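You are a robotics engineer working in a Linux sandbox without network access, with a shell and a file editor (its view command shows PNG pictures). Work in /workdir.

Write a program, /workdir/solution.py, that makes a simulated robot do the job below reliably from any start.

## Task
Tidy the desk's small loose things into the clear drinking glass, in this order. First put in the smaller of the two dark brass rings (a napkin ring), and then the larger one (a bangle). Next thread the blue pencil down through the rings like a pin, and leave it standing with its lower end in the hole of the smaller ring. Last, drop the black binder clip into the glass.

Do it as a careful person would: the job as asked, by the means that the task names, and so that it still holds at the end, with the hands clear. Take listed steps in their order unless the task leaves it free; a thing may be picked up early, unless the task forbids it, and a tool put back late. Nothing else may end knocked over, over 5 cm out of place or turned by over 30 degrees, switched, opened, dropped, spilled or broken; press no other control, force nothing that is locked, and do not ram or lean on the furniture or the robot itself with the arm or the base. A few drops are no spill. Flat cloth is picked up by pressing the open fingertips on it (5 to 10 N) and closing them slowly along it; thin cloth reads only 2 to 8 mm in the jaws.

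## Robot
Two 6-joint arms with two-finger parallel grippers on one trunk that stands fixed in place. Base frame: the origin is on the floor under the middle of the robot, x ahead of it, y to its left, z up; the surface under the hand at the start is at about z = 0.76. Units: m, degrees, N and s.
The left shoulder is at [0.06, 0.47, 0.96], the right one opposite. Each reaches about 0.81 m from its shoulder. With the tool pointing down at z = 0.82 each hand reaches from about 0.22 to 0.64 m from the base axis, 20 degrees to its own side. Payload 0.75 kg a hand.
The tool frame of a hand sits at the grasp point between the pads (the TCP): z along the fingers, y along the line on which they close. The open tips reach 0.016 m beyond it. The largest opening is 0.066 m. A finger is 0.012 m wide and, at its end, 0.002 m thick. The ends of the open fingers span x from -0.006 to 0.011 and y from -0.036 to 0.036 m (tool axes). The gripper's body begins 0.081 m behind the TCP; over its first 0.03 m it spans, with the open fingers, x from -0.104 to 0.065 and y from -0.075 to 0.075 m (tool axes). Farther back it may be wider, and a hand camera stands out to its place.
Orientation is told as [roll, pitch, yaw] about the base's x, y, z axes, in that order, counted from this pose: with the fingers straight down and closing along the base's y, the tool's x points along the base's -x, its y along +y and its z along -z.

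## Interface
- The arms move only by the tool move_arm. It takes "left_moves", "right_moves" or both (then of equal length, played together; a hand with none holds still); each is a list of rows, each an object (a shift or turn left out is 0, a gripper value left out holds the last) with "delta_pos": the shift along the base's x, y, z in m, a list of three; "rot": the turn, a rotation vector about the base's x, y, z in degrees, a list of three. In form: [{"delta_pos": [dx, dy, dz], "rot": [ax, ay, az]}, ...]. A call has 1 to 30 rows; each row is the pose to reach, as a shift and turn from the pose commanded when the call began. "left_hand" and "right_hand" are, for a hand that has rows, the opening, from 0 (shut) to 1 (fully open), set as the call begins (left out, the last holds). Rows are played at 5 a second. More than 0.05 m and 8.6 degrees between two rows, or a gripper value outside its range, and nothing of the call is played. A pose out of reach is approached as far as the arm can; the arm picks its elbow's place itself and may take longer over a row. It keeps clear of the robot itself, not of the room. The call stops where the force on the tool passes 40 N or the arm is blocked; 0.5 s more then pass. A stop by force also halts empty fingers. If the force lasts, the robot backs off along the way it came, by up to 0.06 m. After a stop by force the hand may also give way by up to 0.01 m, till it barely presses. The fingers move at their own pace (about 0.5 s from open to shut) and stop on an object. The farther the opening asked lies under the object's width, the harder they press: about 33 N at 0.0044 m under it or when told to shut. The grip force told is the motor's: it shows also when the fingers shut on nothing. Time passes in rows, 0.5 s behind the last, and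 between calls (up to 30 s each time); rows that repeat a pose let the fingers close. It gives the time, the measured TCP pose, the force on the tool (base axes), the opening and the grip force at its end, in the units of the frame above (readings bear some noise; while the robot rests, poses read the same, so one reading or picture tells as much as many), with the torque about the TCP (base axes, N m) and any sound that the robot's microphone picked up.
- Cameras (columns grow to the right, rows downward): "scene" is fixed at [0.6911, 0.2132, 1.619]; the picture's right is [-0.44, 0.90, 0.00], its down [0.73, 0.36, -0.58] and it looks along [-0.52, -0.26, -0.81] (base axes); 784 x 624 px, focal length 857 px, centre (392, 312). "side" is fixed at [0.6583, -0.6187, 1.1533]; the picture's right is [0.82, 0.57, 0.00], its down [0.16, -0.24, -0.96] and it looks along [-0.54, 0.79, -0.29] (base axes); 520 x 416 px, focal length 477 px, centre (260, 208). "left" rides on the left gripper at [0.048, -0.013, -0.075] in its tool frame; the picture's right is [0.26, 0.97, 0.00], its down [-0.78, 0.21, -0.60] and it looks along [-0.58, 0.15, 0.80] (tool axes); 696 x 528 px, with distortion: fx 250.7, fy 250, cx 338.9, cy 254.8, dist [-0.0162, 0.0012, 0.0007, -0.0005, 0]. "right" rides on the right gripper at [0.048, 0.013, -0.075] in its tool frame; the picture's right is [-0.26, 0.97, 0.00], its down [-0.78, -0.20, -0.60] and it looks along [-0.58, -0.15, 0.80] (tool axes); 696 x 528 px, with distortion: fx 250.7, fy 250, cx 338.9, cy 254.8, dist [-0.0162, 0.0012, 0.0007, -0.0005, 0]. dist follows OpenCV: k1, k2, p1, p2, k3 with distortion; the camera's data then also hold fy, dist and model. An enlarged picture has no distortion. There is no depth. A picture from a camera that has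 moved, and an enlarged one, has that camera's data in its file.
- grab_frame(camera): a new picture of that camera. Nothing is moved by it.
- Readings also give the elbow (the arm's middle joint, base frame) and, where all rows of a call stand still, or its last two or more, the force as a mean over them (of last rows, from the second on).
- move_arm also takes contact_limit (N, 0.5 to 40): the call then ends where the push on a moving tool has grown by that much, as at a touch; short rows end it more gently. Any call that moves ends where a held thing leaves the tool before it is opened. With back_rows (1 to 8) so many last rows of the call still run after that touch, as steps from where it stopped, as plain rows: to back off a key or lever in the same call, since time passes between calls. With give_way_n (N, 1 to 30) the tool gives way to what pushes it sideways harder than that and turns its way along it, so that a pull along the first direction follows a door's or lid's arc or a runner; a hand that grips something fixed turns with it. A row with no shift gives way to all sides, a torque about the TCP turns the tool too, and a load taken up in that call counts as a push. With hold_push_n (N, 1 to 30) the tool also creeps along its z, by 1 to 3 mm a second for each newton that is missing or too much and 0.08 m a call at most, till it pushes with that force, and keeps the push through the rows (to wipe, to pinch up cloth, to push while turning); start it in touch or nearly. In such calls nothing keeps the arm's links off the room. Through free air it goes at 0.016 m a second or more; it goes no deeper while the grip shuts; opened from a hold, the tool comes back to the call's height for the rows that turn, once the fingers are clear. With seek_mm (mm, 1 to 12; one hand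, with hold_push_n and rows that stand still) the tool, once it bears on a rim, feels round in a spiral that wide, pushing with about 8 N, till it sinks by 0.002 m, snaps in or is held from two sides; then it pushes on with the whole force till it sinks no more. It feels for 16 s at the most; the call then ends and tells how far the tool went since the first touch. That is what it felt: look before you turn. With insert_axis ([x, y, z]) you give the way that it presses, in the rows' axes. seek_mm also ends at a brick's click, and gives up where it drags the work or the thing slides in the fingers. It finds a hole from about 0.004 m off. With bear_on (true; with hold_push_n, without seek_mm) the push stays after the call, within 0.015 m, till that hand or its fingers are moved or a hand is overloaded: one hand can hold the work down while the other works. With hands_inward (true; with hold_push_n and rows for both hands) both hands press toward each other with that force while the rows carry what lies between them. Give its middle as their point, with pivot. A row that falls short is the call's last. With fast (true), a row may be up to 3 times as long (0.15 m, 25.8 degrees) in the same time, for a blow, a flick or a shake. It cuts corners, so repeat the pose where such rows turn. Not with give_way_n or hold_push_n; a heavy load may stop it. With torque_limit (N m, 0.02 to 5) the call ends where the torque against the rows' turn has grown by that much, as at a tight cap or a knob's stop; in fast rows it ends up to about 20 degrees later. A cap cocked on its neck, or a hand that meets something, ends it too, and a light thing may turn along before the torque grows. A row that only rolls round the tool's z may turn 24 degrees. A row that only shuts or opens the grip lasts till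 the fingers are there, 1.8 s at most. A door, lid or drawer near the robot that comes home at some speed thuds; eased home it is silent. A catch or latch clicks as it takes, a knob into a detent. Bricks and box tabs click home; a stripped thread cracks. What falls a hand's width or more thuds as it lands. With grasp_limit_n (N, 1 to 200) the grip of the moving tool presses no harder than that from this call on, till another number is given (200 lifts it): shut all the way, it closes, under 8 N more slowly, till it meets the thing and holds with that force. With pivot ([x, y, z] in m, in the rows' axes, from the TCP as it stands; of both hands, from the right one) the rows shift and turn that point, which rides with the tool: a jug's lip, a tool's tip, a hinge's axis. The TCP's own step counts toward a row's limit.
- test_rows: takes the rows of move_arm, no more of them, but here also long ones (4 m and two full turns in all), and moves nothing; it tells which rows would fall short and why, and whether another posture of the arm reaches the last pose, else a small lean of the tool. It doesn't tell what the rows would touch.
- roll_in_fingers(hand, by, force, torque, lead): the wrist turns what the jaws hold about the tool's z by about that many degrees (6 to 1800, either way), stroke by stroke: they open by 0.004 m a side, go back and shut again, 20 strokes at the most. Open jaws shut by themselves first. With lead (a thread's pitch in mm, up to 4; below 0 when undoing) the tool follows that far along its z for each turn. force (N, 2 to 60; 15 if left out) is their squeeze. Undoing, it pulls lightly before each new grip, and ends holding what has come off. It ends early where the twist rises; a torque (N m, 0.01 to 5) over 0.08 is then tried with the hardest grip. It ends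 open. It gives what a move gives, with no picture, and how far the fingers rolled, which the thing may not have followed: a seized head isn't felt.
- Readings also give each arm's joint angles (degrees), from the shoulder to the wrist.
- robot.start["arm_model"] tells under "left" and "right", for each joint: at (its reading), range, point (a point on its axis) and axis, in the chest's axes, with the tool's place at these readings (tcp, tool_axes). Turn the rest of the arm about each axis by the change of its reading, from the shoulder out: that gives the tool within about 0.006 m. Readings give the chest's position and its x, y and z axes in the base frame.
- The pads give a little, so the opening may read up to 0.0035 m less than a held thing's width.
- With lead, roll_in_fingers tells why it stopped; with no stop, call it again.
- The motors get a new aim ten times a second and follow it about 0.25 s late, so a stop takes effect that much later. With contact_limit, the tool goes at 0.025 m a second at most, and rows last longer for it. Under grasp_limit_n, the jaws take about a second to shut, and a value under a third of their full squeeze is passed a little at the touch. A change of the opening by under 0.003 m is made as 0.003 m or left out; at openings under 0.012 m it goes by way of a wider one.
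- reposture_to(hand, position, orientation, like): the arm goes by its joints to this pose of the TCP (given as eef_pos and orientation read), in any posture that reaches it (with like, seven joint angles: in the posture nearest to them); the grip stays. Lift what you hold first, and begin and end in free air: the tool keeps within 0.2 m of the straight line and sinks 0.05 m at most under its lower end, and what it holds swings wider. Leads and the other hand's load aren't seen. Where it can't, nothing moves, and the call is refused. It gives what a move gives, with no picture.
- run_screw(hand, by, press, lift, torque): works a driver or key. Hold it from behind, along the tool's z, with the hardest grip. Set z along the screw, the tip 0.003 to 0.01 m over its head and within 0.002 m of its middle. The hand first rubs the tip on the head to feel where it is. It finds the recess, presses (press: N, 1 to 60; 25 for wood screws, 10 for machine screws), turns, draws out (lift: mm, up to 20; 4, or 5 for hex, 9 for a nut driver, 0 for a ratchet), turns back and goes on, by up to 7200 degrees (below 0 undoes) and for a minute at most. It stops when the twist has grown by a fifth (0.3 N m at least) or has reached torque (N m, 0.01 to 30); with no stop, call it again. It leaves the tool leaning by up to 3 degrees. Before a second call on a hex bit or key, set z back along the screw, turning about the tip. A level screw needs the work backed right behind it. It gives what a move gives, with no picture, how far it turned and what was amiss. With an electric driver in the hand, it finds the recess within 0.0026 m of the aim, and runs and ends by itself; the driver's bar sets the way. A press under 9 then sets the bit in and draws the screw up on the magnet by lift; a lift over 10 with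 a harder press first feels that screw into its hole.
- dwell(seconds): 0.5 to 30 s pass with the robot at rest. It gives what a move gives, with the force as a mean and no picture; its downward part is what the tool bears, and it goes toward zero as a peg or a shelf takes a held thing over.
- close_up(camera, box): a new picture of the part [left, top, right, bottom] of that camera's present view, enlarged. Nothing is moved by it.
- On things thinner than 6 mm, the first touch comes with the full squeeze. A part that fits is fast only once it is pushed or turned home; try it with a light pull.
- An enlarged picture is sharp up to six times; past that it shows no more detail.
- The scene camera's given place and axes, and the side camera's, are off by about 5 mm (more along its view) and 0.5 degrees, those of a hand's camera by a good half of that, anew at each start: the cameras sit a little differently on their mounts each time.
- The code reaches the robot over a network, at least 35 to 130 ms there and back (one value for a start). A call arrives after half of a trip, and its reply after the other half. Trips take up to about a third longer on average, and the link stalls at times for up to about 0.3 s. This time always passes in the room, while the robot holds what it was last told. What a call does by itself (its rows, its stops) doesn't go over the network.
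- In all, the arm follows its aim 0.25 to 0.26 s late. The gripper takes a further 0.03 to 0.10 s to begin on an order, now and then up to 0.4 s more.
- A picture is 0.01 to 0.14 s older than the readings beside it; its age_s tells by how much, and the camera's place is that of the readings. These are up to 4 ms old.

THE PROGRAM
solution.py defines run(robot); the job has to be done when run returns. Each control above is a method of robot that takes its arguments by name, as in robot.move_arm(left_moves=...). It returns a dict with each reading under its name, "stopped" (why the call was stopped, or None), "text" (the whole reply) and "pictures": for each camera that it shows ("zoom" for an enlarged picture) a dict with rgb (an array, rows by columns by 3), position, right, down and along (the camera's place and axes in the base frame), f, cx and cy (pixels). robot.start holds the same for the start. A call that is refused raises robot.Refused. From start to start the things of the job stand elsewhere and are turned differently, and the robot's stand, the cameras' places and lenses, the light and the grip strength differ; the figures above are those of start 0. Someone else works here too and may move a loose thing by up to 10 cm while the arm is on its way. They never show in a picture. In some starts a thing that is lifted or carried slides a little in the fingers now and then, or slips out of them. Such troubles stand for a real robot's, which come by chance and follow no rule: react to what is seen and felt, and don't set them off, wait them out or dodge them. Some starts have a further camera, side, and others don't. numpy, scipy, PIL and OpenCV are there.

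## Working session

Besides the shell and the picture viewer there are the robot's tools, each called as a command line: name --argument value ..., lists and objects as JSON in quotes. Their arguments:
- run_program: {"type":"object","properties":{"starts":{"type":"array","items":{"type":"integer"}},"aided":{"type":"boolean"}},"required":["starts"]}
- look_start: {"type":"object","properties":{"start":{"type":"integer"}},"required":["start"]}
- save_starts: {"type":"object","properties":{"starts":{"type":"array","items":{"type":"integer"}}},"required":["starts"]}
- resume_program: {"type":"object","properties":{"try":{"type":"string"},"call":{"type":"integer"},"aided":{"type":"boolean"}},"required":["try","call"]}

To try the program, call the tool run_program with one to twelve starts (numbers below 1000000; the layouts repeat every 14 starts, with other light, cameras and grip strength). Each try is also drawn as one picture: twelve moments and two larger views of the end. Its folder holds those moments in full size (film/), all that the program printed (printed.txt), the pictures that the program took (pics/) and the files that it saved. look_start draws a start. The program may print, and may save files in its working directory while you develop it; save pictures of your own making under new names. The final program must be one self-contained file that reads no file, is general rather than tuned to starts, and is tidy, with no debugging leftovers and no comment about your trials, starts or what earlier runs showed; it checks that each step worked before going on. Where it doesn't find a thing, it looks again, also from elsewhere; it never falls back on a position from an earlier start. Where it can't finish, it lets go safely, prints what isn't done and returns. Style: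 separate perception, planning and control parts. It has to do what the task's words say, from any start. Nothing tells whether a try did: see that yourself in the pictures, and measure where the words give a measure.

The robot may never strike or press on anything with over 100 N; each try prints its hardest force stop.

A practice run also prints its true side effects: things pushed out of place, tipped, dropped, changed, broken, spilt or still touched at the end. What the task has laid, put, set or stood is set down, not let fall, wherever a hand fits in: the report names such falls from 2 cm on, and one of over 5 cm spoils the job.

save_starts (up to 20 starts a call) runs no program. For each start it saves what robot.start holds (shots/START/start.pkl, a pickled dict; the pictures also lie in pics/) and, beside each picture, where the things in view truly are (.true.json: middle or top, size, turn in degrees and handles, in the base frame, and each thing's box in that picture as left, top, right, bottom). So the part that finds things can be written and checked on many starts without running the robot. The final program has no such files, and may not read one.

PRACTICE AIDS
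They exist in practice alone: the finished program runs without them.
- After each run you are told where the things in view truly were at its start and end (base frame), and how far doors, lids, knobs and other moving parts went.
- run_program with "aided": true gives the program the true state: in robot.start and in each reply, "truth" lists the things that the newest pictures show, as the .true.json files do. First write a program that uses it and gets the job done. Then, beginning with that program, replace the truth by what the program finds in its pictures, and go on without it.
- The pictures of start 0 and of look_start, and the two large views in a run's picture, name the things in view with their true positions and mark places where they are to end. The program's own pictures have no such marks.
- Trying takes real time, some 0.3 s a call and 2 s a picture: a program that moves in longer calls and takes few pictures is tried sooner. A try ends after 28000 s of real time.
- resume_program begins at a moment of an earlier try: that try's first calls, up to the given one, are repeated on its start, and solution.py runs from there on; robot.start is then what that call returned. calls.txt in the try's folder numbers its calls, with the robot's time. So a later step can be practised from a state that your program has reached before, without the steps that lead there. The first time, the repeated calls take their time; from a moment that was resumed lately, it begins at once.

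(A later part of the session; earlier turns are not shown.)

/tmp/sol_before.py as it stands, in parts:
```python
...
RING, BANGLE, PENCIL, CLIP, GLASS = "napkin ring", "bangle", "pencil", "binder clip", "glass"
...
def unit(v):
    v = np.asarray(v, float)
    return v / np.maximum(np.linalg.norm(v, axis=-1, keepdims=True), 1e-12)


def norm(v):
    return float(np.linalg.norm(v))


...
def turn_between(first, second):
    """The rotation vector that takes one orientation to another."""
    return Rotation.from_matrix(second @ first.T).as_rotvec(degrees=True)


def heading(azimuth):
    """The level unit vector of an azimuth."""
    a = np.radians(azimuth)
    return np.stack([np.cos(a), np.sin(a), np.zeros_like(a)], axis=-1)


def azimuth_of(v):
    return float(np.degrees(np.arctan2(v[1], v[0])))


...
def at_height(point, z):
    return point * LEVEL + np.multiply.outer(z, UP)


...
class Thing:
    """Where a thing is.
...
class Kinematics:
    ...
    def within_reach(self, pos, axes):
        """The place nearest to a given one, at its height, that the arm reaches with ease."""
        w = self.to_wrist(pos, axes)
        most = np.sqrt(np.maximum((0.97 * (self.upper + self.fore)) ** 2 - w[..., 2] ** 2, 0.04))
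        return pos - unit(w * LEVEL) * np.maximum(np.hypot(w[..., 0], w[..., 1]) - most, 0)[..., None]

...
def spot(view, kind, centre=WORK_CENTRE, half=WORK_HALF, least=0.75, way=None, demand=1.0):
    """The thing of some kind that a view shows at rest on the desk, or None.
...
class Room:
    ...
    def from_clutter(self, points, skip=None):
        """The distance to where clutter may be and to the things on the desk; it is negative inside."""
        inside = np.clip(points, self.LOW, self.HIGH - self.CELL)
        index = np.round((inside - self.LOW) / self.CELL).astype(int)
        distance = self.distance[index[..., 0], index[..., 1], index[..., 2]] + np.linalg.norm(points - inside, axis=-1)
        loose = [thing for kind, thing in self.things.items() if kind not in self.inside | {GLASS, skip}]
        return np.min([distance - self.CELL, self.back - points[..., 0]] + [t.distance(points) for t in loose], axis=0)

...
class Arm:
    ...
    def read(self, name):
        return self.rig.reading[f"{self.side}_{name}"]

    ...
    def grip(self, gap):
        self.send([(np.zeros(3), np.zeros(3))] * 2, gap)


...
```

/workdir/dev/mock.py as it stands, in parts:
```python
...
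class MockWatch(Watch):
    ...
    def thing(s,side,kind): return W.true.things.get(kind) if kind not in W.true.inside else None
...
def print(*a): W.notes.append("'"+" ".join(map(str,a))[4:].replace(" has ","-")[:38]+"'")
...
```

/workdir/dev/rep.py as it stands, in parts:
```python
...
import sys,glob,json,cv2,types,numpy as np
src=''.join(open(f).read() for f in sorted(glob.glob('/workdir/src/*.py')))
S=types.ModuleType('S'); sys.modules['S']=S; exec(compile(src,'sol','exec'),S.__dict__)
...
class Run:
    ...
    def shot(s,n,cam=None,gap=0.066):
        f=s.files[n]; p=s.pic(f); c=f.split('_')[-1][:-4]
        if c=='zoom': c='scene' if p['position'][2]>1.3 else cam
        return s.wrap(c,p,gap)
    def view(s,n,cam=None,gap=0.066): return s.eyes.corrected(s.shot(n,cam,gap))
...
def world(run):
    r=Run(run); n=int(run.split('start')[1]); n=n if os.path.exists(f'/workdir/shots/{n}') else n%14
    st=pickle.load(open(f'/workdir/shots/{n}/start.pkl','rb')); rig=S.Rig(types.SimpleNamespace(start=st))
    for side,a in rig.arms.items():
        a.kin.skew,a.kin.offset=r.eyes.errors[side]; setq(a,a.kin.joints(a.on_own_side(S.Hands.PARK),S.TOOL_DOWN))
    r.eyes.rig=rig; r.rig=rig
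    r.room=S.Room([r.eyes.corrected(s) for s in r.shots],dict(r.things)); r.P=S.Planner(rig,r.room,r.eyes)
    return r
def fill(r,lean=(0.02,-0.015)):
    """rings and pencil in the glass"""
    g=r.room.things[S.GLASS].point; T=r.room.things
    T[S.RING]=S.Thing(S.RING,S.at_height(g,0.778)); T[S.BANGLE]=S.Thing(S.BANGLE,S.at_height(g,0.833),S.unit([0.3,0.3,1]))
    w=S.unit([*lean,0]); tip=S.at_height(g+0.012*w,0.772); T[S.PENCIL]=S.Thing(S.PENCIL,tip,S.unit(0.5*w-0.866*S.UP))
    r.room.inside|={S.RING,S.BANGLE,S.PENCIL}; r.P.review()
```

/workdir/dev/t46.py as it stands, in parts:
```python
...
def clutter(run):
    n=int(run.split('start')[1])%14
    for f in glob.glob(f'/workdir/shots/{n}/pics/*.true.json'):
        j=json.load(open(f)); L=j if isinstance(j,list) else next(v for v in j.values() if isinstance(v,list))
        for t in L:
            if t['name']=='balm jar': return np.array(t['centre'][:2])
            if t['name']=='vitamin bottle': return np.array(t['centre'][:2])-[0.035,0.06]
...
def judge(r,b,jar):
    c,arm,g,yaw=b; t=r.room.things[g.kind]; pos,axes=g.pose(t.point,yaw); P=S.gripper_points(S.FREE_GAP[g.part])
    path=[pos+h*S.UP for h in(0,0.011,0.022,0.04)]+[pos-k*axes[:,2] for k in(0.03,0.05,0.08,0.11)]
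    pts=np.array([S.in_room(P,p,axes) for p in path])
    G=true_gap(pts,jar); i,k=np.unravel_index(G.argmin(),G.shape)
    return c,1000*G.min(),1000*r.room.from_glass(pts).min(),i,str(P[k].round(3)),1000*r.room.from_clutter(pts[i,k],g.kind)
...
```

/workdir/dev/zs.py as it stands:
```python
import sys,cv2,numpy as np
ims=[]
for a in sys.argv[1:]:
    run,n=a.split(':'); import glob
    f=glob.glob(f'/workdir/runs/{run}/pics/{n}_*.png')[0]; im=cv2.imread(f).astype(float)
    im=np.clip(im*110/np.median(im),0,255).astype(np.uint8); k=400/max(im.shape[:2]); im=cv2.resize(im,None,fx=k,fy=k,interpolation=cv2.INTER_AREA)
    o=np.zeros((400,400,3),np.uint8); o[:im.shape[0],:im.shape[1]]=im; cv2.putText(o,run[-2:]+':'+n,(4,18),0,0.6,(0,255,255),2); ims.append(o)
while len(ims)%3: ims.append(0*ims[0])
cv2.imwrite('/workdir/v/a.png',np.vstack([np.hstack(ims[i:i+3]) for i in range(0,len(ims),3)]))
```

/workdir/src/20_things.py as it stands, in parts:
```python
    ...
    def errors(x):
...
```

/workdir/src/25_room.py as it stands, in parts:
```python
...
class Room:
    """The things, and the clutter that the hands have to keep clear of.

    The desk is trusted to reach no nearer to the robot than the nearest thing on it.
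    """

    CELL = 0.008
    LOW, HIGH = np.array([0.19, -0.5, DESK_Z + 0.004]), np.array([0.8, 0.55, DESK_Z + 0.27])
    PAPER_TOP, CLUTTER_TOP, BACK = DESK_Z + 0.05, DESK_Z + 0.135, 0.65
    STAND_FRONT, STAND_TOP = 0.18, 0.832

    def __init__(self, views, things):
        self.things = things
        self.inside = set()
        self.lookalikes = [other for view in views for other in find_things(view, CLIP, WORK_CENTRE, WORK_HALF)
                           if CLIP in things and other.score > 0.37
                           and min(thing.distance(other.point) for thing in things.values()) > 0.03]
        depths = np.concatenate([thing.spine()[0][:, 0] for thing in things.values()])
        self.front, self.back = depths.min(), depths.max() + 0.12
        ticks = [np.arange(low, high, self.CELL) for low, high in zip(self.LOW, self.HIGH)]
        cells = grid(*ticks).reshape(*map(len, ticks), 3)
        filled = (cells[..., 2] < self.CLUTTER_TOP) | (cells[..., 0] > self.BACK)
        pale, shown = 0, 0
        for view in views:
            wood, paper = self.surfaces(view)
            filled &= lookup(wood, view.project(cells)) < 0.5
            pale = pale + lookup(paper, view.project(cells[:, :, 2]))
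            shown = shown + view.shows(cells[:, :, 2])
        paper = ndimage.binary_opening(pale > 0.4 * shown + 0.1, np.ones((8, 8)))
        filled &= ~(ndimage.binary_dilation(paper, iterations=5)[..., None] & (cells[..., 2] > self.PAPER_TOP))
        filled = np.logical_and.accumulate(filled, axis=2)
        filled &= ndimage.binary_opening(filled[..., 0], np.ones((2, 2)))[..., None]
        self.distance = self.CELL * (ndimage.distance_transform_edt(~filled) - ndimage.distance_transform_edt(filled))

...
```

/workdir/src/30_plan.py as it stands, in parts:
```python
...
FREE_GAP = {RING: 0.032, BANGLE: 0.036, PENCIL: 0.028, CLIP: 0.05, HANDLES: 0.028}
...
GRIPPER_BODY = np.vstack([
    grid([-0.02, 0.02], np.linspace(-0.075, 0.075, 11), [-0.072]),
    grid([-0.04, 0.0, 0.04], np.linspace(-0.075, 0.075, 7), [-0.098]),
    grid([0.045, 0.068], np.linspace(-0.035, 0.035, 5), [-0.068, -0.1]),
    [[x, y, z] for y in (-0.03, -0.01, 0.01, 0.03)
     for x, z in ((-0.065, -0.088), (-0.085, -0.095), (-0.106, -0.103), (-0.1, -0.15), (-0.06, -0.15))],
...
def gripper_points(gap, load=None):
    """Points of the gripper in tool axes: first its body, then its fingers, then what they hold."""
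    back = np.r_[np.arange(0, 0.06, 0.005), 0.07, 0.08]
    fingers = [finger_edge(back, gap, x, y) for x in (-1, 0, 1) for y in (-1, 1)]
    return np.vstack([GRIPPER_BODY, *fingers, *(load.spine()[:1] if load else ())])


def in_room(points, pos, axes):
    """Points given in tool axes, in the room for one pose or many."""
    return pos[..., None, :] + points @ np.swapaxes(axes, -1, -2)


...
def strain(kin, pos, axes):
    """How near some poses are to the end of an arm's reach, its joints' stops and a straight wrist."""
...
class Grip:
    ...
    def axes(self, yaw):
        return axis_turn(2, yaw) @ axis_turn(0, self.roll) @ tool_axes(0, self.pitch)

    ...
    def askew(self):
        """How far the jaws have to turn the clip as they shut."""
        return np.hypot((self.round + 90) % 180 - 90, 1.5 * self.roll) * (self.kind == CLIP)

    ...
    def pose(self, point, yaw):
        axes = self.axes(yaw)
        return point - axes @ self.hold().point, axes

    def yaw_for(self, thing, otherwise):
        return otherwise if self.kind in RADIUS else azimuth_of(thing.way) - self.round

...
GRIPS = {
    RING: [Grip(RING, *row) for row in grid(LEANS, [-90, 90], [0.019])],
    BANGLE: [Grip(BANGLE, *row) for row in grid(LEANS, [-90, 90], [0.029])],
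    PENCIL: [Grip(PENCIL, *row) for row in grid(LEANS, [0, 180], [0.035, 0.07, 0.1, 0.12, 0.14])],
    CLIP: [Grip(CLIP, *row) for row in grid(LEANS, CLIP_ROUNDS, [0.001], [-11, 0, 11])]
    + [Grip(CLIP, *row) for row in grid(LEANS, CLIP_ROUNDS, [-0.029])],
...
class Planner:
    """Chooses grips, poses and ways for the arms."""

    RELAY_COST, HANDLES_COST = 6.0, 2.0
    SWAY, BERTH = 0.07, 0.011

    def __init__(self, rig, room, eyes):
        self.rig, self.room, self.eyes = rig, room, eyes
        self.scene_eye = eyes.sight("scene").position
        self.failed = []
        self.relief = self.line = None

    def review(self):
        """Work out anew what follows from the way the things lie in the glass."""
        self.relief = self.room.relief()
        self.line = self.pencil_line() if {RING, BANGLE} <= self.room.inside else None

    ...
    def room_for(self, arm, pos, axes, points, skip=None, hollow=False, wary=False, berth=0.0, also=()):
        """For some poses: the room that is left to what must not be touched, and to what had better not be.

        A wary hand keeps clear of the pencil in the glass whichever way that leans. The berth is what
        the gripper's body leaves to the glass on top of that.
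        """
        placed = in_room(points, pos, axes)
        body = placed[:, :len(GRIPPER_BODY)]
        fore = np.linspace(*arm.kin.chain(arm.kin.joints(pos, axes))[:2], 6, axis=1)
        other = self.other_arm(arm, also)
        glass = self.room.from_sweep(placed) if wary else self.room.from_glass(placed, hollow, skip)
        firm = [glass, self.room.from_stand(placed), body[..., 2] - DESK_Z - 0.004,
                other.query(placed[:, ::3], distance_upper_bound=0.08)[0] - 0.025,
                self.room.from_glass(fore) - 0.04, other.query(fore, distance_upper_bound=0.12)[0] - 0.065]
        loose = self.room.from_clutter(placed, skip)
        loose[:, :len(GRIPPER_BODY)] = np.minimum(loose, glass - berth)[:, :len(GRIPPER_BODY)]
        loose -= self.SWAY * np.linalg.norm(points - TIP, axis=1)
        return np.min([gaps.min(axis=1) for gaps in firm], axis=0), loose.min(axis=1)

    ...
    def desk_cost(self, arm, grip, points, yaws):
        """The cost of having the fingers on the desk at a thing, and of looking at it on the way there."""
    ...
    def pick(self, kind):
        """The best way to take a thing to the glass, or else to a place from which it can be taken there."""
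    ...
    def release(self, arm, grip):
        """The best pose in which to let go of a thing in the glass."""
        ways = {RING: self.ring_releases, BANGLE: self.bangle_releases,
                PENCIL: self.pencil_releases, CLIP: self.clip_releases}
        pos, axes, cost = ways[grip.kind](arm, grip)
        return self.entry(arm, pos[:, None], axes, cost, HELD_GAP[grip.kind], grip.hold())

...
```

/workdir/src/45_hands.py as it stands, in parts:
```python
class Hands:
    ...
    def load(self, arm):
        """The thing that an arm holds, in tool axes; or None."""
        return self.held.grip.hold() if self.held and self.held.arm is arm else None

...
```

View /workdir/v/a.png

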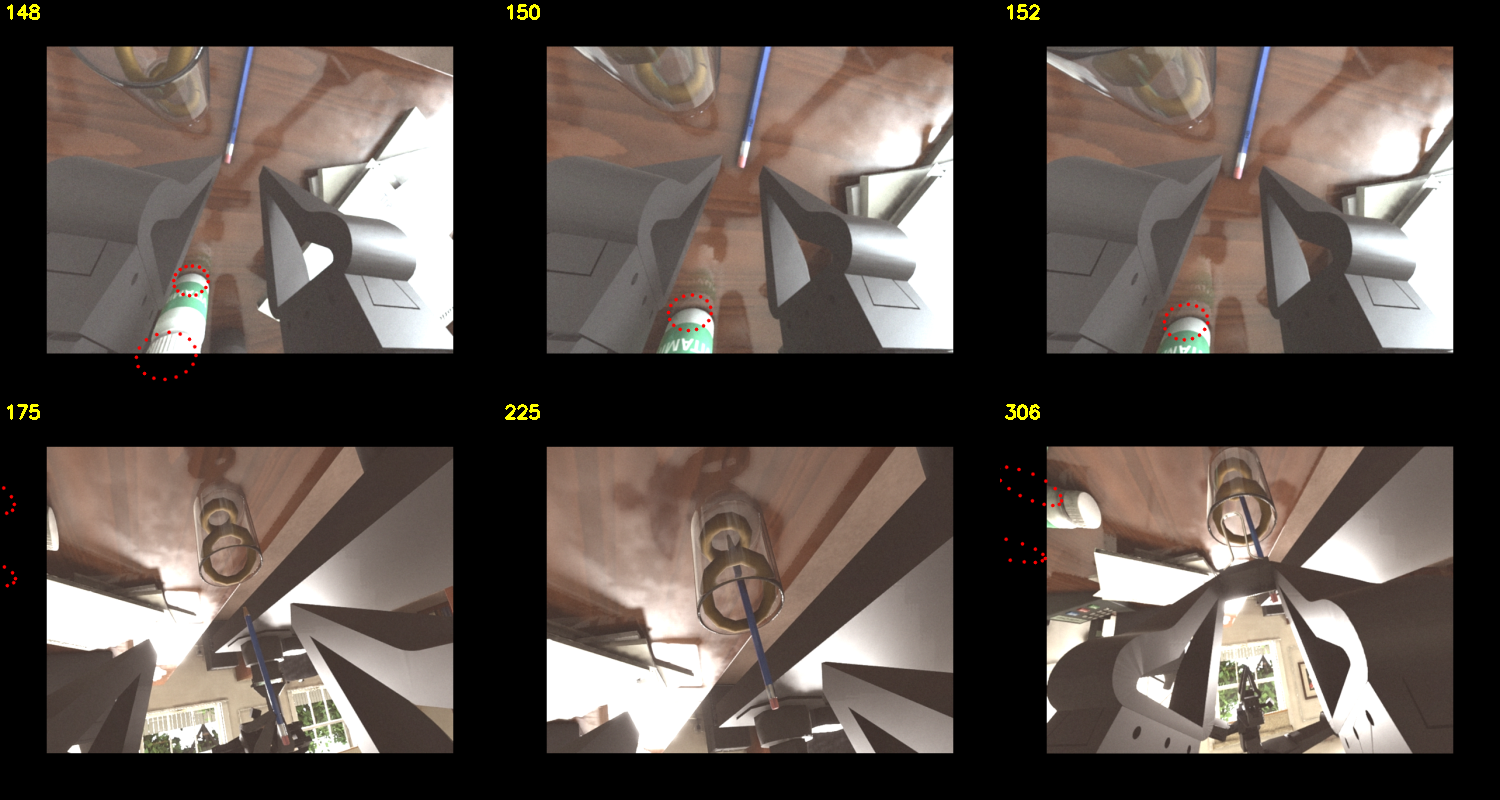

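```bash
cd /workdir/dev; cat > t49.py <<'E'
from t46 import *
for run in sys.argv[1:]:
    r=world(run); jar=clutter(run)
    g=r.room.things[S.GLASS].point; T=r.room.things
    T[S.RING]=S.Thing(S.RING,S.at_height(g,0.778)); T[S.BANGLE]=S.Thing(S.BANGLE,S.at_height(g,0.833),S.unit([0.3,0.3,1])); r.room.inside|={S.RING,S.BANGLE}; r.P.review()
    t=T[S.PENCIL]; print(run,t.point,t.way,g); out=[]
    for arm in r.rig.arms.values():
        for gr in S.GRIPS[S.PENCIL]:
            yaw=gr.yaw_for(t,0); c=r.P.desk_cost(arm,gr,t.point,np.array([yaw]))[0]
            if np.isfinite(c): out.append((c,arm,gr,yaw))
    for b in sorted(out,key=lambda b:b[0])[:9]:
        c,arm,gr,yaw=b; j=judge(r,b,jar); pos,axes=gr.pose(t.point,yaw)
        print(f'  {arm.side} p{gr.pitch:.0f} r{gr.round:.0f} b{gr.back} cost {c:.1f} strain {S.strain(arm.kin,pos,axes):.1f} rel {r.P.release(arm,gr).cost if gr.serves else -1:.1f} jar {j[1]:.0f} glass {j[2]:.0f} at {j[3]} {j[4]} known {j[5]:.0f}')
    p=r.P.pick(S.PENCIL); print('  ->',p.arm.side,p.grip.pitch,p.grip.round,p.grip.back,round(p.cost,1),bool(p.relay))
E
python t49.py 049_start102 047_start88 039_start74; python - <<'E'
from rep import *
for run,n in(('047_start88',133),('039_start74',None)):
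    r=Run(run)
    for k,f in r.files.items():
        if 'left' in f and 100<k<190:
            s=r.shot(k,'left'); sp,sh=r.eyes.errors['left']; axes=sp@s.axes; yaw=S.azimuth_of(axes[:,1])-90
            print(run,k,s.pos+sh,'yaw %.0f pitch %.0f'%(yaw,np.degrees(np.arctan2(axes[:,2]@S.heading(yaw),-axes[2,2]))))
E
```

```text
049_start102 [0.2165 0.1837 0.764 ] [-0.9962  0.0876  0.    ] [0.3238 0.105  0.851 ]
  left p30 r0 b0.14 cost 20.4 strain 0.6 rel 1.0 jar 63 glass 10 at 5 [ 0.068  0.018 -0.1  ] known 48
  left p-30 r180 b0.14 cost 23.1 strain 0.0 rel 1.0 jar 21 glass 8 at 5 [-0.106 -0.03  -0.103] known 8
  left p38 r0 b0.14 cost 33.0 strain 0.6 rel 0.8 jar 37 glass 15 at 7 [ 0.068  0.018 -0.068] known 16
  left p38 r0 b0.12 cost 53.2 strain 0.7 rel 1.0 jar 53 glass 2 at 6 [ 0.068  0.018 -0.1  ] known 32
  left p-38 r180 b0.12 cost 73.3 strain 0.0 rel 1.1 jar 11 glass 2 at 6 [-0.106 -0.03  -0.103] known 0
  left p0 r180 b0.035 cost 74.2 strain 0.1 rel -1.0 jar 192 glass 11 at 0 [-0.106 -0.03  -0.103] known 144
  left p20 r180 b0.07 cost 76.2 strain 1.9 rel -1.0 jar 215 glass 13 at 0 [-0.106 -0.03  -0.103] known 130
  left p-10 r0 b0.035 cost 77.4 strain 1.1 rel -1.0 jar 237 glass 6 at 0 [ 0.068  0.035 -0.068] known 88
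  left p-20 r0 b0.07 cost 78.7 strain 2.0 rel -1.0 jar 222 glass 8 at 0 [ 0.068  0.035 -0.068] known 104
  -> left 30.0 0.0 0.14 21.3 False
047_start88 [0.2322 0.1832 0.764 ] [-0.9949  0.1013  0.    ] [0.3346 0.104  0.851 ]
  left p10 r180 b0.035 cost 7.6 strain 0.3 rel -1.0 jar 205 glass 24 at 0 [-0.106 -0.03  -0.103] known 183
  left p38 r0 b0.14 cost 10.5 strain 0.5 rel 0.5 jar 28 glass 16 at 5 [ 0.068  0.018 -0.1  ] known 32
  left p30 r180 b0.07 cost 10.9 strain 1.8 rel -1.0 jar 229 glass 20 at 0 [-0.106 -0.01  -0.103] known 185
  left p-20 r0 b0.035 cost 11.8 strain 1.4 rel -1.0 jar 241 glass 18 at 0 [ 0.068  0.035 -0.068] known 180
  left p30 r0 b0.14 cost 13.2 strain 0.5 rel 0.5 jar 49 glass 12 at 5 [ 0.068  0.018 -0.1  ] known 49
  left p0 r180 b0.035 cost 18.8 strain 0.0 rel -1.0 jar 178 glass 11 at 0 [-0.106 -0.03  -0.103] known 168
  left p20 r180 b0.07 cost 24.4 strain 1.1 rel -1.0 jar 201 glass 9 at 0 [-0.106 -0.01  -0.103] known 175
  left p-20 r0 b0.07 cost 33.8 strain 1.2 rel -1.0 jar 208 glass 5 at 0 [ 0.068  0.035 -0.068] known 175
  left p38 r0 b0.12 cost 34.4 strain 0.5 rel 0.3 jar 41 glass 4 at 7 [ 0.068  0.018 -0.068] known 41
  -> left 38.0 0.0 0.14 10.9 False
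039_start74 [0.2299 0.1842 0.764 ] [-0.9888  0.1491  0.    ] [0.3315 0.1042 0.851 ]
  left p20 r180 b0.07 cost 17.7 strain 1.3 rel -1.0 jar 203 glass 11 at 0 [-0.106 -0.01  -0.103] known 159
  left p30 r0 b0.14 cost 17.7 strain 0.6 rel 0.7 jar 52 glass 8 at 5 [ 0.068  0.    -0.1  ] known 48
  left p0 r180 b0.035 cost 18.9 strain 0.0 rel -1.0 jar 180 glass 11 at 0 [-0.106 -0.03  -0.103] known 161
  left p-30 r180 b0.14 cost 29.2 strain 0.0 rel 0.7 jar 9 glass 6 at 5 [-0.106 -0.01  -0.103] known 16
  left p-20 r0 b0.07 cost 38.9 strain 1.4 rel -1.0 jar 211 glass 4 at 0 [ 0.068  0.035 -0.068] known 121
  left p-20 r0 b0.035 cost 73.5 strain 1.7 rel -1.0 jar 245 glass 17 at 0 [ 0.068  0.035 -0.068] known 91
  left p38 r180 b0.1 cost 75.2 strain 1.7 rel inf jar 206 glass 2 at 0 [-0.002 -0.018  0.016] known 124
  left p-38 r180 b0.14 cost 79.3 strain 0.3 rel 0.7 jar -3 glass 11 at 5 [-0.106 -0.01  -0.103] known 0
  left p-10 r0 b0.035 cost 79.5 strain 0.4 rel -1.0 jar 226 glass 3 at 0 [ 0.068  0.035 -0.068] known 107
  -> left 30.0 0.0 0.14 18.4 False
047_start88 131 [0.4318 0.1626 0.8746] yaw -186 pitch 30
047_start88 133 [0.4042 0.164  0.8192] yaw -186 pitch 30
047_start88 135 [0.399  0.1626 0.8211] yaw -185 pitch 29
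039_start74 128 [0.4253 0.1573 0.8749] yaw -189 pitch 30
039_start74 130 [0.4018 0.1634 0.8199] yaw -186 pitch 29
039_start74 132 [0.3942 0.1624 0.8225] yaw -185 pitch 30
039_start74 159 [0.4304 0.1652 0.8711] yaw -188 pitch 30
039_start74 161 [0.4103 0.1658 0.8227] yaw -188 pitch 30
039_start74 163 [0.4024 0.1646 0.8203] yaw -187 pitch 30
```

```bash
cd /workdir; python dev/zs.py $(for n in 208 237 266 295 346 392; do echo 049_start101:$n; done); cd dev; python - <<'E'
from rep import *
r=Run('049_start101')
for k,f in r.files.items():
    if 'right' in f and 204<k<400:
        s=r.shot(k,'right'); sp,sh=r.eyes.errors['right']; axes=sp@s.axes; yaw=S.azimuth_of(axes[:,1])-90
        v=r.view(k,'right',0.05); tip=s.pos+sh+0.07*axes[:,2]
        t=S.spot(v,S.CLIP,S.at_height(tip,0.766),(0.06,0.06),0.5,demand=0.5)
        print(k,s.pos+sh,'yaw %.0f pitch %.0f roll %.0f'%(yaw,np.degrees(np.arctan2(axes[:,2]@S.heading(yaw),-axes[2,2])),np.degrees(np.arcsin(axes[2,1]))),t and (t.point,round(S.azimuth_of(t.way)),round(t.score,2)))
print(r.things[S.CLIP],r.eyes.errors['right'][1],S.turn_between(np.eye(3),r.eyes.errors['right'][0]))
E
```

```text
206 [ 0.4993 -0.0368  0.8732] yaw -97 pitch -31 roll 11 (array([0.5206, 0.0327, 0.766 ]), -78, 0.58)
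208 [ 0.5006 -0.0048  0.822 ] yaw -98 pitch -30 roll 11 (array([0.52  , 0.0304, 0.766 ]), -76, 0.61)
233 [ 0.4936 -0.0482  0.8678] yaw -100 pitch -39 roll 11 (array([0.5369, 0.0338, 0.766 ]), -94, 0.57)
235 [ 0.5026 -0.0048  0.8125] yaw -116 pitch -37 roll 10 (array([0.5385, 0.0403, 0.766 ]), -94, 0.55)
237 [0.5093 0.0044 0.8193] yaw -116 pitch -39 roll 11 (array([0.5385, 0.0372, 0.766 ]), -94, 0.54)
264 [ 0.5116 -0.0327  0.8676] yaw 87 pitch 38 roll -10 (array([0.5525, 0.0343, 0.766 ]), -108, 0.38)
266 [ 0.5297 -0.0001  0.8214] yaw 73 pitch 39 roll -11 (array([0.5529, 0.0374, 0.766 ]), -110, 0.36)
293 [ 0.5017 -0.0357  0.876 ] yaw 49 pitch 30 roll 1 (array([0.5765, 0.0411, 0.766 ]), -102, 0.42)
295 [ 0.5542 -0.0132  0.815 ] yaw 55 pitch 29 roll 0 (array([0.5767, 0.0388, 0.766 ]), -102, 0.4)
344 [ 0.3217 -0.092   0.884 ] yaw -209 pitch -10 roll 0 (array([ 0.3412, -0.0955,  0.766 ]), 156, 0.66)
346 [ 0.3269 -0.0901  0.8277] yaw -204 pitch -10 roll 0 (array([ 0.3404, -0.0965,  0.766 ]), 158, 0.6)
390 [ 0.3106 -0.0798  0.8703] yaw -179 pitch -29 roll -0 (array([ 0.3809, -0.0645,  0.766 ]), 1, 0.45)
392 [ 0.3426 -0.0663  0.8183] yaw -179 pitch -29 roll 0 (array([ 0.3797, -0.067 ,  0.766 ]), 2, 0.51)
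Thing(kind='binder clip', point=array([0.525 , 0.0245, 0.766 ]), way=array([ 0.2556, -0.9668,  0.    ]), score=0.5215587532696606) [-0.0009 -0.0001  0.0013] [ 3.007   3.0315 -2.7598]
```

View /workdir/v/a.png

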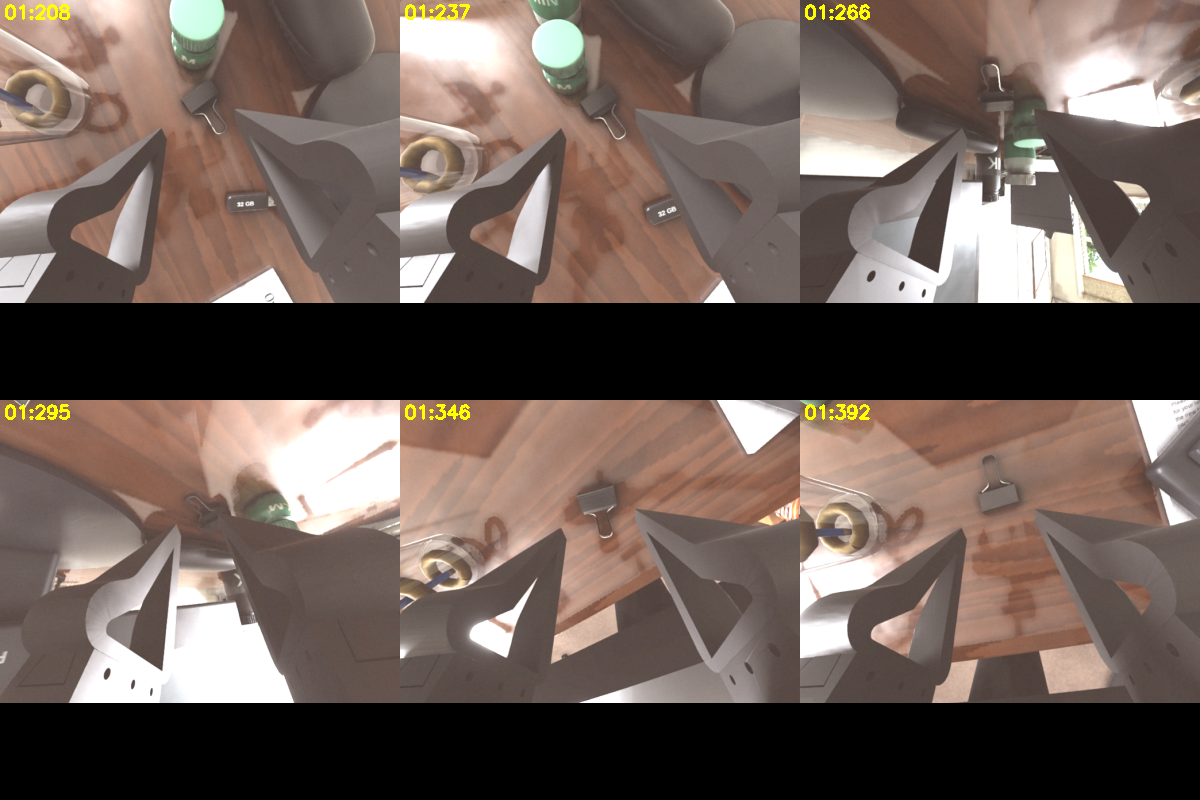

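```bash
cd /workdir; python - <<'E'
p='src/30_plan.py'; s=open(p).read()
old='''        loose[:, :len(GRIPPER_BODY)] = np.minimum(loose, glass - berth)[:, :len(GRIPPER_BODY)]
'''
new='''        loose[:, :len(GRIPPER_BODY)] = np.minimum(loose, glass)[:, :len(GRIPPER_BODY)] - berth
'''
assert old in s; s=s.replace(old,new)
old='''        the gripper's body leaves to the glass on top of that.'''
assert old in s; s=s.replace(old,'''        the gripper's body leaves to the glass and the clutter on top of that.''')
old='''        return np.hypot((self.round + 90) % 180 - 90, 1.5 * self.roll) * (self.kind == CLIP)'''
assert old in s; s=s.replace(old,old.replace('1.5','2.5'))
s=s.replace("RELAY_COST, HANDLES_COST = 6.0, 2.0","RELAY_COST, HANDLES_COST = 6.0, 1.0")
open(p,'w').write(s)
p='src/25_room.py'; s=open(p).read()
old='''        pale, shown = 0, 0
'''
new='''        filled &= (cells[..., 2] < self.PAPER_TOP) | (cells[..., 0] > self.front)
        pale, shown = 0, 0
'''
assert old in s; s=s.replace(old,new)
old='''    The desk is trusted to reach no nearer to the robot than the nearest thing on it.
'''
assert old in s; s=s.replace(old,'''    The desk, and what stands tall on it, is trusted to reach no nearer to the robot than the nearest thing.
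''')
open(p,'w').write(s)
p='dev/rep.py'; s=open(p).read()
s=s.replace("sorted(glob.glob('/workdir/src/*.py'))","sorted(glob.glob(__import__('os').environ.get('SRC','/workdir/src')+'/*.py'))")
s=s.replace("    r=Run(run); n=int","""    cache=f'/tmp/runc_{run}.pkl'
    if os.path.exists(cache): r=pickle.load(open(cache,'rb'))
    else: r=Run(run); pickle.dump(r,open(cache,'wb'))
    n=int""")
open(p,'w').write(s)
E
cat > dev/t50.py <<'E'
from t46 import *
for run in sys.argv[1:]:
    r=world(run); jar=clutter(run); g=r.room.things[S.GLASS].point; T=r.room.things; line=f'{int(run.split("start")[1])%14:2d} {run.split("start")[1]:>3}'
    for kind in (S.RING,S.BANGLE,S.PENCIL,S.CLIP):
        if kind==S.BANGLE: T[S.RING]=S.Thing(S.RING,S.at_height(g,0.778)); r.room.inside.add(S.RING)
        if kind==S.PENCIL: T[S.BANGLE]=S.Thing(S.BANGLE,S.at_height(g,0.833),S.unit([0.3,0.3,1])); r.room.inside.add(S.BANGLE)
        if kind==S.CLIP: fill(r)
        r.P.review(); p=r.P.pick(kind); gr=p.grip; j=judge(r,(p.cost,p.arm,gr,p.yaw),jar)
        line+=f' |{p.arm.side[0]}{gr.pitch:3.0f}'+(f' r{gr.round:<3.0f}' if kind in(S.PENCIL,S.CLIP) else '')+(f' b{100*gr.back:<2.0f}' if kind==S.PENCIL else '')+(f' l{gr.roll:<3.0f}'+" H"[int(gr.part==S.HANDLES)] if kind==S.CLIP else '')+f' c{p.cost:<2.0f}{" R"[bool(p.relay)]} j{min(j[1],99):<2.0f} g{min(j[2],99):<2.0f}'
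    print(line,flush=True)
E
cd dev; R=$(ls ../runs | grep -E "^04[789]_"); A=$(echo "$R" | sed -n '1~2p'); B=$(echo "$R" | sed -n '2~2p'); time (python t50.py $A > /tmp/n0.txt 2>&1 & python t50.py $B > /tmp/n1.txt 2>&1; wait); cat /tmp/n0.txt /tmp/n1.txt | sort -n
```

```text
Still running in the background as job /tmp/bash_jobs.1000/78193bbb2fc3 (pid 12070).
```

```bash
cd /workdir/dev; R=$(ls ../runs | grep -E "^04[789]_"); A=$(echo "$R" | sed -n '1~2p'); B=$(echo "$R" | sed -n '2~2p'); export SRC=/workdir/bak/src_run047; time (python t50.py $A > /tmp/o0.txt 2>&1 & python t50.py $B > /tmp/o1.txt 2>&1; wait); cat /tmp/o0.txt /tmp/o1.txt | sort -n
```

```text
 0  84 |r  0 c2   j99 g47 |r  0 c0   j99 g73 |l-20 r180 b10 c11  j99 g86 |r-20 r180 l0    c5   j19 g48
 0  98 |r  0 c2   j99 g46 |r  0 c0   j99 g71 |l 10 r0   b4  c12R j99 g99 |r-20 r180 l0    c6   j19 g48
 1  99 |r  0 c2   j99 g38 |l 10 c3   j34 g27 |l-10 r180 b14 c5   j60 g99 |r-10 r180 l0    c6   j95 g29
 2 100 |l  0 c2   j99 g55 |r 10 c0   j99 g99 |l 10 r180 b4  c11R j99 g26 |r-10 r180 l0    c7   j26 g31
 3  87 |l 20 c7   j99 g59 |r 10 c0   j99 g52 |l  0 r180 b14 c1   j99 g72 |r-38 r22  l11   c21R j26 g41
 3 101 |l 20 c7   j99 g59 |r 10 c0   j99 g52 |l 20 r0   b14 c2   j99 g99 |r-30 r22  l11   c20R j27 g35
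 4  88 |l-20 c8   j99 g58 |r 10 c1   j99 g43 |l 38 r0   b14 c11  j28 g16 |r-30 r0   l0    c11R j41 g94
 4 102 |l-20 c6   j99 g56 |r 10 c1   j99 g42 |l 30 r0   b14 c21  j63 g10 |l-10 r180 l0    c10  j19 g37
 5  89 |r 10 c5   j99 g27 |r  0 c0   j99 g80 |l 10 r0   b14 c1   j99 g50 |r  0 r0   l-11  c16R j58 g33
 5 103 |r 10 c5   j99 g29 |r  0 c0   j99 g74 |l 10 r0   b14 c2   j99 g49 |r  0 r0   l-11  c15R j61 g31
 6  90 |r  0 c2   j99 g99 |r  0 c0   j99 g96 |l  0 r0   b14 c5   j99 g73 |r-38 r180 l0    c6   j90 g23
 7  91 |r 10 c3   j99 g44 |r  0 c0   j93 g88 |l-20 r0   b4  c13R j99 g42 |r-20 r180 l0    c4   j56 g99
 8  92 |l  0 c2   j99 g99 |r-20 c2   j99 g93 |l  0 r180 b14 c1   j99 g87 |r-30 r180 l0    c4   j67 g45
 9  93 |r  0 c2   j99 g48 |r  0 c0   j99 g99 |l  0 r0   b14 c1   j48 g70 |r-20 r180 l0    c3   j99 g99
10  94 |l  0 c2   j99 g56 |r 20 c1   j99 g87 |l  0 r180 b14 c1   j99 g62 |r-20 r180 l0    c5   j99 g31
11  95 |l  0 c3   j99 g59 |r 10 c1   j99 g99 |l-10 r0   b4  c11R j99 g34 |r 10 r0   l0    c9 R j99 g84
12  96 |l-10 c4   j99 g51 |r 10 c0   j99 g97 |l 20 r0   b7  c14R j99 g99 |l 10 r180 l0    c16R j34 g24
13  97 |r  0 c2   j99 g44 |r 10 c0   j99 g57 |l  0 r0   b14 c3   j99 g66 |l 20 r0   l-11  c16R j87 g28
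real	8m2.586s
user	12m6.635s
sys	0m9.557s
```

```bash
cat /tmp/bash_jobs.1000/78193bbb2fc3/stdout
```

```text
 0  84 |r  0 c2   j99 g47 |r  0 c0   j99 g73 |l-20 r180 b10 c11  j99 g86 |r-10 r180 l0    c6   j13 g32
 0  98 |r  0 c2   j99 g46 |r 10 c0   j99 g66 |l-10 r180 b4  c14R j99 g99 |r-10 r180 l0    c12  j13 g31
 1  99 |r  0 c2   j99 g38 |r 30 c3   j35 g36 |l-10 r180 b14 c4   j60 g99 |r-10 r180 l0    c6   j95 g29
 2 100 |l  0 c2   j99 g55 |r 10 c0   j99 g99 |l 10 r180 b4  c12R j99 g26 |r-10 r180 l0    c7   j26 g31
 3  87 |l 20 c7   j99 g46 |r 10 c0   j99 g52 |l  0 r180 b14 c1   j99 g72 |r-38 r22  l11   c25R j26 g41
 3 101 |l 20 c7   j99 g59 |r 10 c0   j99 g50 |l 10 r0   b14 c1   j99 g82 |r-30 r22  l11   c24R j27 g35
 4  88 |l-20 c8   j99 g58 |r 10 c1   j99 g43 |l 30 r0   b14 c14  j49 g12 |r-30 r0   l0    c11R j41 g94
 4 102 |l-20 c6   j99 g56 |r 10 c1   j99 g42 |l 30 r0   b14 c21  j63 g10 |r-20 r0   l0    c11R j41 g83
 5  89 |r 10 c5   j99 g27 |r  0 c0   j99 g73 |l 10 r0   b14 c1   j99 g50 |r  0 r0   l-11  c20R j58 g33
 5 103 |r 10 c5   j99 g29 |r  0 c0   j99 g74 |l 10 r0   b14 c1   j99 g49 |r  0 r0   l-11  c20R j61 g31
 6  90 |r  0 c2   j99 g90 |r  0 c0   j99 g96 |l  0 r0   b14 c5   j99 g73 |r-38 r180 l0    c6   j90 g23
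 7  91 |r 10 c3   j99 g44 |r  0 c0   j90 g90 |l 20 r180 b4  c16R j99 g42 |r-20 r180 l0    c5   j56 g99
 8  92 |l  0 c2   j99 g99 |r-20 c2   j99 g85 |l  0 r180 b14 c1   j99 g87 |r-20 r180 l0    c7   j63 g27
 9  93 |r  0 c2   j99 g48 |r  0 c0   j99 g71 |l 10 r0   b12 c2   j51 g80 |r-20 r180 l0    c3   j99 g99
10  94 |l  0 c2   j99 g54 |r 20 c1   j99 g87 |l  0 r180 b14 c1   j99 g62 |r-20 r180 l0    c5   j99 g31
11  95 |l  0 c3   j99 g59 |r-10 c1   j99 g91 |l-10 r0   b4  c14R j99 g34 |r 10 r0   l0    c9 R j99 g84
12  96 |l-10 c4   j99 g51 |r  0 c1   j99 g99 |l-10 r180 b14 c5   j99 g58 |l 10 r180 l0    c21  j34 g24
13  97 |r-10 c4   j99 g43 |r 10 c0   j99 g52 |l  0 r0   b14 c3   j99 g66 |l 30 r22  l0    c20R j75 g16
```

```bash
cd /workdir/dev; cat > t51.py <<'E'
from t46 import *
def parts(r,arm,gr,t,yaw):
    pos,axes=gr.pose(t.point,np.array([yaw])); P=S.gripper_points(S.FREE_GAP[gr.part]); out=[]
    for back in(0,0.05,0.11):
        p=arm.kin.within_reach(pos-back*axes[...,2],axes) if back else pos
        pts=S.in_room(P,p,axes)[0]; cl=r.room.from_clutter(pts,gr.kind); k=(cl-0.07*np.linalg.norm(P-S.TIP,axis=1)-0.011*(np.arange(len(P))<len(S.GRIPPER_BODY))).argmin()
        out.append((cl[k]-0.07*np.linalg.norm(P[k]-S.TIP)-0.011*(k<len(S.GRIPPER_BODY)),back,cl[k],pts[k].round(3)))
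    o=min(out,key=lambda o:o[0]); return f'strain {S.strain(arm.kin,pos,axes)[0]:.1f} clut {1000*o[2]:.0f} @{o[1]} {o[3]}'
for a in sys.argv[1:]:
    run,kind=a.split(':'); kind={'c':S.CLIP,'p':S.PENCIL}[kind]
    r=world(run); jar=clutter(run); T=r.room.things; t=T[kind]; fill(r); T[kind]=t; r.room.inside.discard(kind)
    print(run,t.point,round(S.azimuth_of(t.way)),'front %.3f'%r.room.front); out=[]
    for arm in r.rig.arms.values():
        for gr in S.GRIPS[kind]:
            yaw=gr.yaw_for(t,0); c=r.P.desk_cost(arm,gr,t.point,np.array([yaw]))[0]
            if np.isfinite(c): out.append((c,arm,gr,yaw))
    out.sort(key=lambda b:b[0])
    for b in out[:4]+[b for b in out[4:] if b[2].part==S.HANDLES or kind==S.PENCIL and b[2].back<0.08][:3]:
        c,arm,gr,yaw=b; j=judge(r,b,jar)
        print(f'  {arm.side[0]} p{gr.pitch:.0f} r{gr.round:.0f} b{gr.back} l{gr.roll:.0f} cost {c:.1f} jar {j[1]:.0f} glass {j[2]:.0f}',parts(r,arm,gr,t,yaw))
E
(python t51.py 049_start102:p 049_start101:c 049_start98:c > /tmp/a.txt & python t51.py 049_start103:c 048_start96:c 048_start97:c > /tmp/b.txt; wait); cat /tmp/a.txt /tmp/b.txt
```

```text
049_start102 [0.2165 0.1837 0.764 ] 175 front 0.216
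  l p10 r180 b0.035 l0 cost 12.1 jar 218 glass 25 strain 1.0 clut 8 @0 [0.225 0.151 0.804]
  l p-20 r0 b0.035 l0 cost 16.1 jar 256 glass 21 strain 2.1 clut 0 @0 [0.215 0.15  0.804]
  l p0 r180 b0.035 l0 cost 18.4 jar 192 glass 11 strain 0.1 clut 16 @0 [0.232 0.15  0.806]
  l p30 r0 b0.14 l0 cost 20.4 jar 63 glass 10 strain 0.6 clut 36 @0.11 [0.551 0.154 1.039]
  l p20 r180 b0.07 l0 cost 26.4 jar 215 glass 13 strain 1.9 clut 8 @0 [0.194 0.151 0.82 ]
  l p-20 r0 b0.07 l0 cost 26.4 jar 222 glass 8 strain 2.0 clut 27 @0 [0.187 0.176 0.838]
  l p-10 r0 b0.035 l0 cost 35.1 jar 237 glass 6 strain 1.1 clut 8 @0 [0.225 0.151 0.804]
049_start101 [0.525  0.0245 0.766 ] -75 front 0.251
  r p-30 r22 b0.001 l11 cost 8.1 jar 27 glass 35 strain 0.8 clut 29 @0.11 [ 0.441 -0.176  0.905]
  r p38 r202 b-0.029 l0 cost 8.6 jar 51 glass 80 strain 0.8 clut 30 @0.11 [ 0.474 -0.187  0.903]
  r p30 r202 b0.001 l-11 cost 9.8 jar 27 glass 33 strain 1.2 clut 17 @0 [0.552 0.025 0.777]
  r p38 r202 b0.001 l-11 cost 9.8 jar 28 glass 45 strain 0.4 clut 39 @0.11 [ 0.457 -0.161  0.901]
  r p30 r202 b-0.029 l0 cost 10.4 jar 50 glass 70 strain 4.7 clut 35 @0 [ 0.604 -0.036  0.852]
  r p-30 r22 b-0.029 l0 cost 12.7 jar 50 glass 74 strain 3.6 clut 26 @0 [ 0.481 -0.169  0.857]
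  r p-38 r22 b-0.029 l0 cost 73.1 jar 51 glass 83 strain 0.5 clut 0 @0.05 [ 0.479 -0.187  0.831]
049_start98 [ 0.4892 -0.0807  0.766 ] 107 front 0.216
  r p20 r22 b0.001 l0 cost 2.9 jar 33 glass 52 strain 0.0 clut 45 @0 [ 0.564 -0.086  0.885]
  r p-30 r202 b0.001 l0 cost 3.2 jar 33 glass 58 strain 0.0 clut 35 @0.11 [ 0.441 -0.285  0.908]
  r p10 r22 b0.001 l0 cost 3.4 jar 27 glass 38 strain 0.0 clut 33 @0 [ 0.524 -0.035  0.876]
  r p-20 r202 b0.001 l0 cost 3.6 jar 33 glass 46 strain 0.0 clut 32 @0 [ 0.527 -0.051  0.865]
  r p-38 r202 b-0.029 l0 cost 5.4 jar 25 glass 43 strain 0.0 clut 27 @0.11 [ 0.428 -0.299  0.919]
  r p30 r22 b-0.029 l0 cost 5.6 jar 23 glass 37 strain 0.0 clut 21 @0 [ 0.512 -0.063  0.811]
  r p-30 r202 b-0.029 l0 cost 5.7 jar 23 glass 34 strain 0.0 clut 29 @0 [ 0.517 -0.04   0.87 ]
049_start103 [ 0.5254 -0.0706  0.766 ] 172 front 0.318
  r p0 r0 b0.001 l-11 cost 6.7 jar 61 glass 31 strain 1.6 clut 52 @0 [ 0.594 -0.061  0.855]
  r p10 r22 b0.001 l-11 cost 9.1 jar 58 glass 44 strain 3.1 clut 37 @0.11 [ 0.614 -0.127  0.981]
  r p10 r158 b0.001 l11 cost 10.2 jar 93 glass 22 strain 0.0 clut 27 @0 [ 0.624 -0.103  0.895]
  r p0 r22 b0.001 l-11 cost 10.6 jar 66 glass 23 strain 0.6 clut 58 @0 [ 0.592 -0.087  0.855]
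  r p0 r0 b-0.029 l0 cost 23.7 jar 67 glass 11 strain 3.8 clut 58 @0 [ 0.566 -0.041  0.845]
  r p0 r22 b-0.029 l0 cost 26.2 jar 71 glass 11 strain 4.1 clut 59 @0 [ 0.571 -0.069  0.845]
048_start96 [0.421  0.0549 0.766 ] -6 front 0.240
  l p10 r158 b0.001 l0 cost 8.6 jar 35 glass 24 strain 0.3 clut 19 @0 [0.5   0.059 0.834]
  l p10 r180 b0.001 l0 cost 10.1 jar 34 glass 24 strain 1.4 clut 16 @0 [0.502 0.081 0.834]
  l p10 r202 b0.001 l0 cost 10.2 jar 34 glass 27 strain 3.8 clut 22 @0 [0.506 0.048 0.834]
  l p0 r22 b-0.029 l0 cost 11.2 jar 38 glass 25 strain 1.4 clut 22 @0 [0.559 0.026 0.88 ]
  l p0 r0 b-0.029 l0 cost 11.6 jar 48 glass 21 strain 1.3 clut 20 @0 [0.561 0.069 0.88 ]
  l p0 r202 b-0.029 l0 cost 15.5 jar 38 glass 19 strain 1.9 clut 15 @0 [0.524 0.051 0.845]
  l p10 r22 b-0.029 l0 cost 18.6 jar 47 glass 12 strain 0.0 clut 41 @0 [0.54  0.037 0.898]
048_start97 [0.5408 0.0313 0.766 ] 22 front 0.318
  l p20 r22 b0.001 l-11 cost 6.7 jar 76 glass 42 strain 0.4 clut 56 @0 [0.584 0.086 0.894]
  l p30 r22 b0.001 l0 cost 7.1 jar 75 glass 16 strain 1.4 clut 49 @0 [ 0.538 -0.006  0.792]
  l p38 r22 b-0.029 l0 cost 7.8 jar 48 glass 19 strain 0.7 clut 32 @0 [0.57  0.023 0.773]
  l p20 r0 b0.001 l-11 cost 7.9 jar 87 glass 28 strain 2.7 clut 43 @0 [0.552 0.002 0.807]
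  l p30 r22 b-0.029 l0 cost 9.1 jar 47 glass 39 strain 4.1 clut 32 @0 [0.563 0.013 0.801]
  l p-30 r202 b-0.029 l0 cost 84.9 jar 47 glass 2 strain 3.1 clut 37 @0 [0.584 0.077 0.87 ]
```

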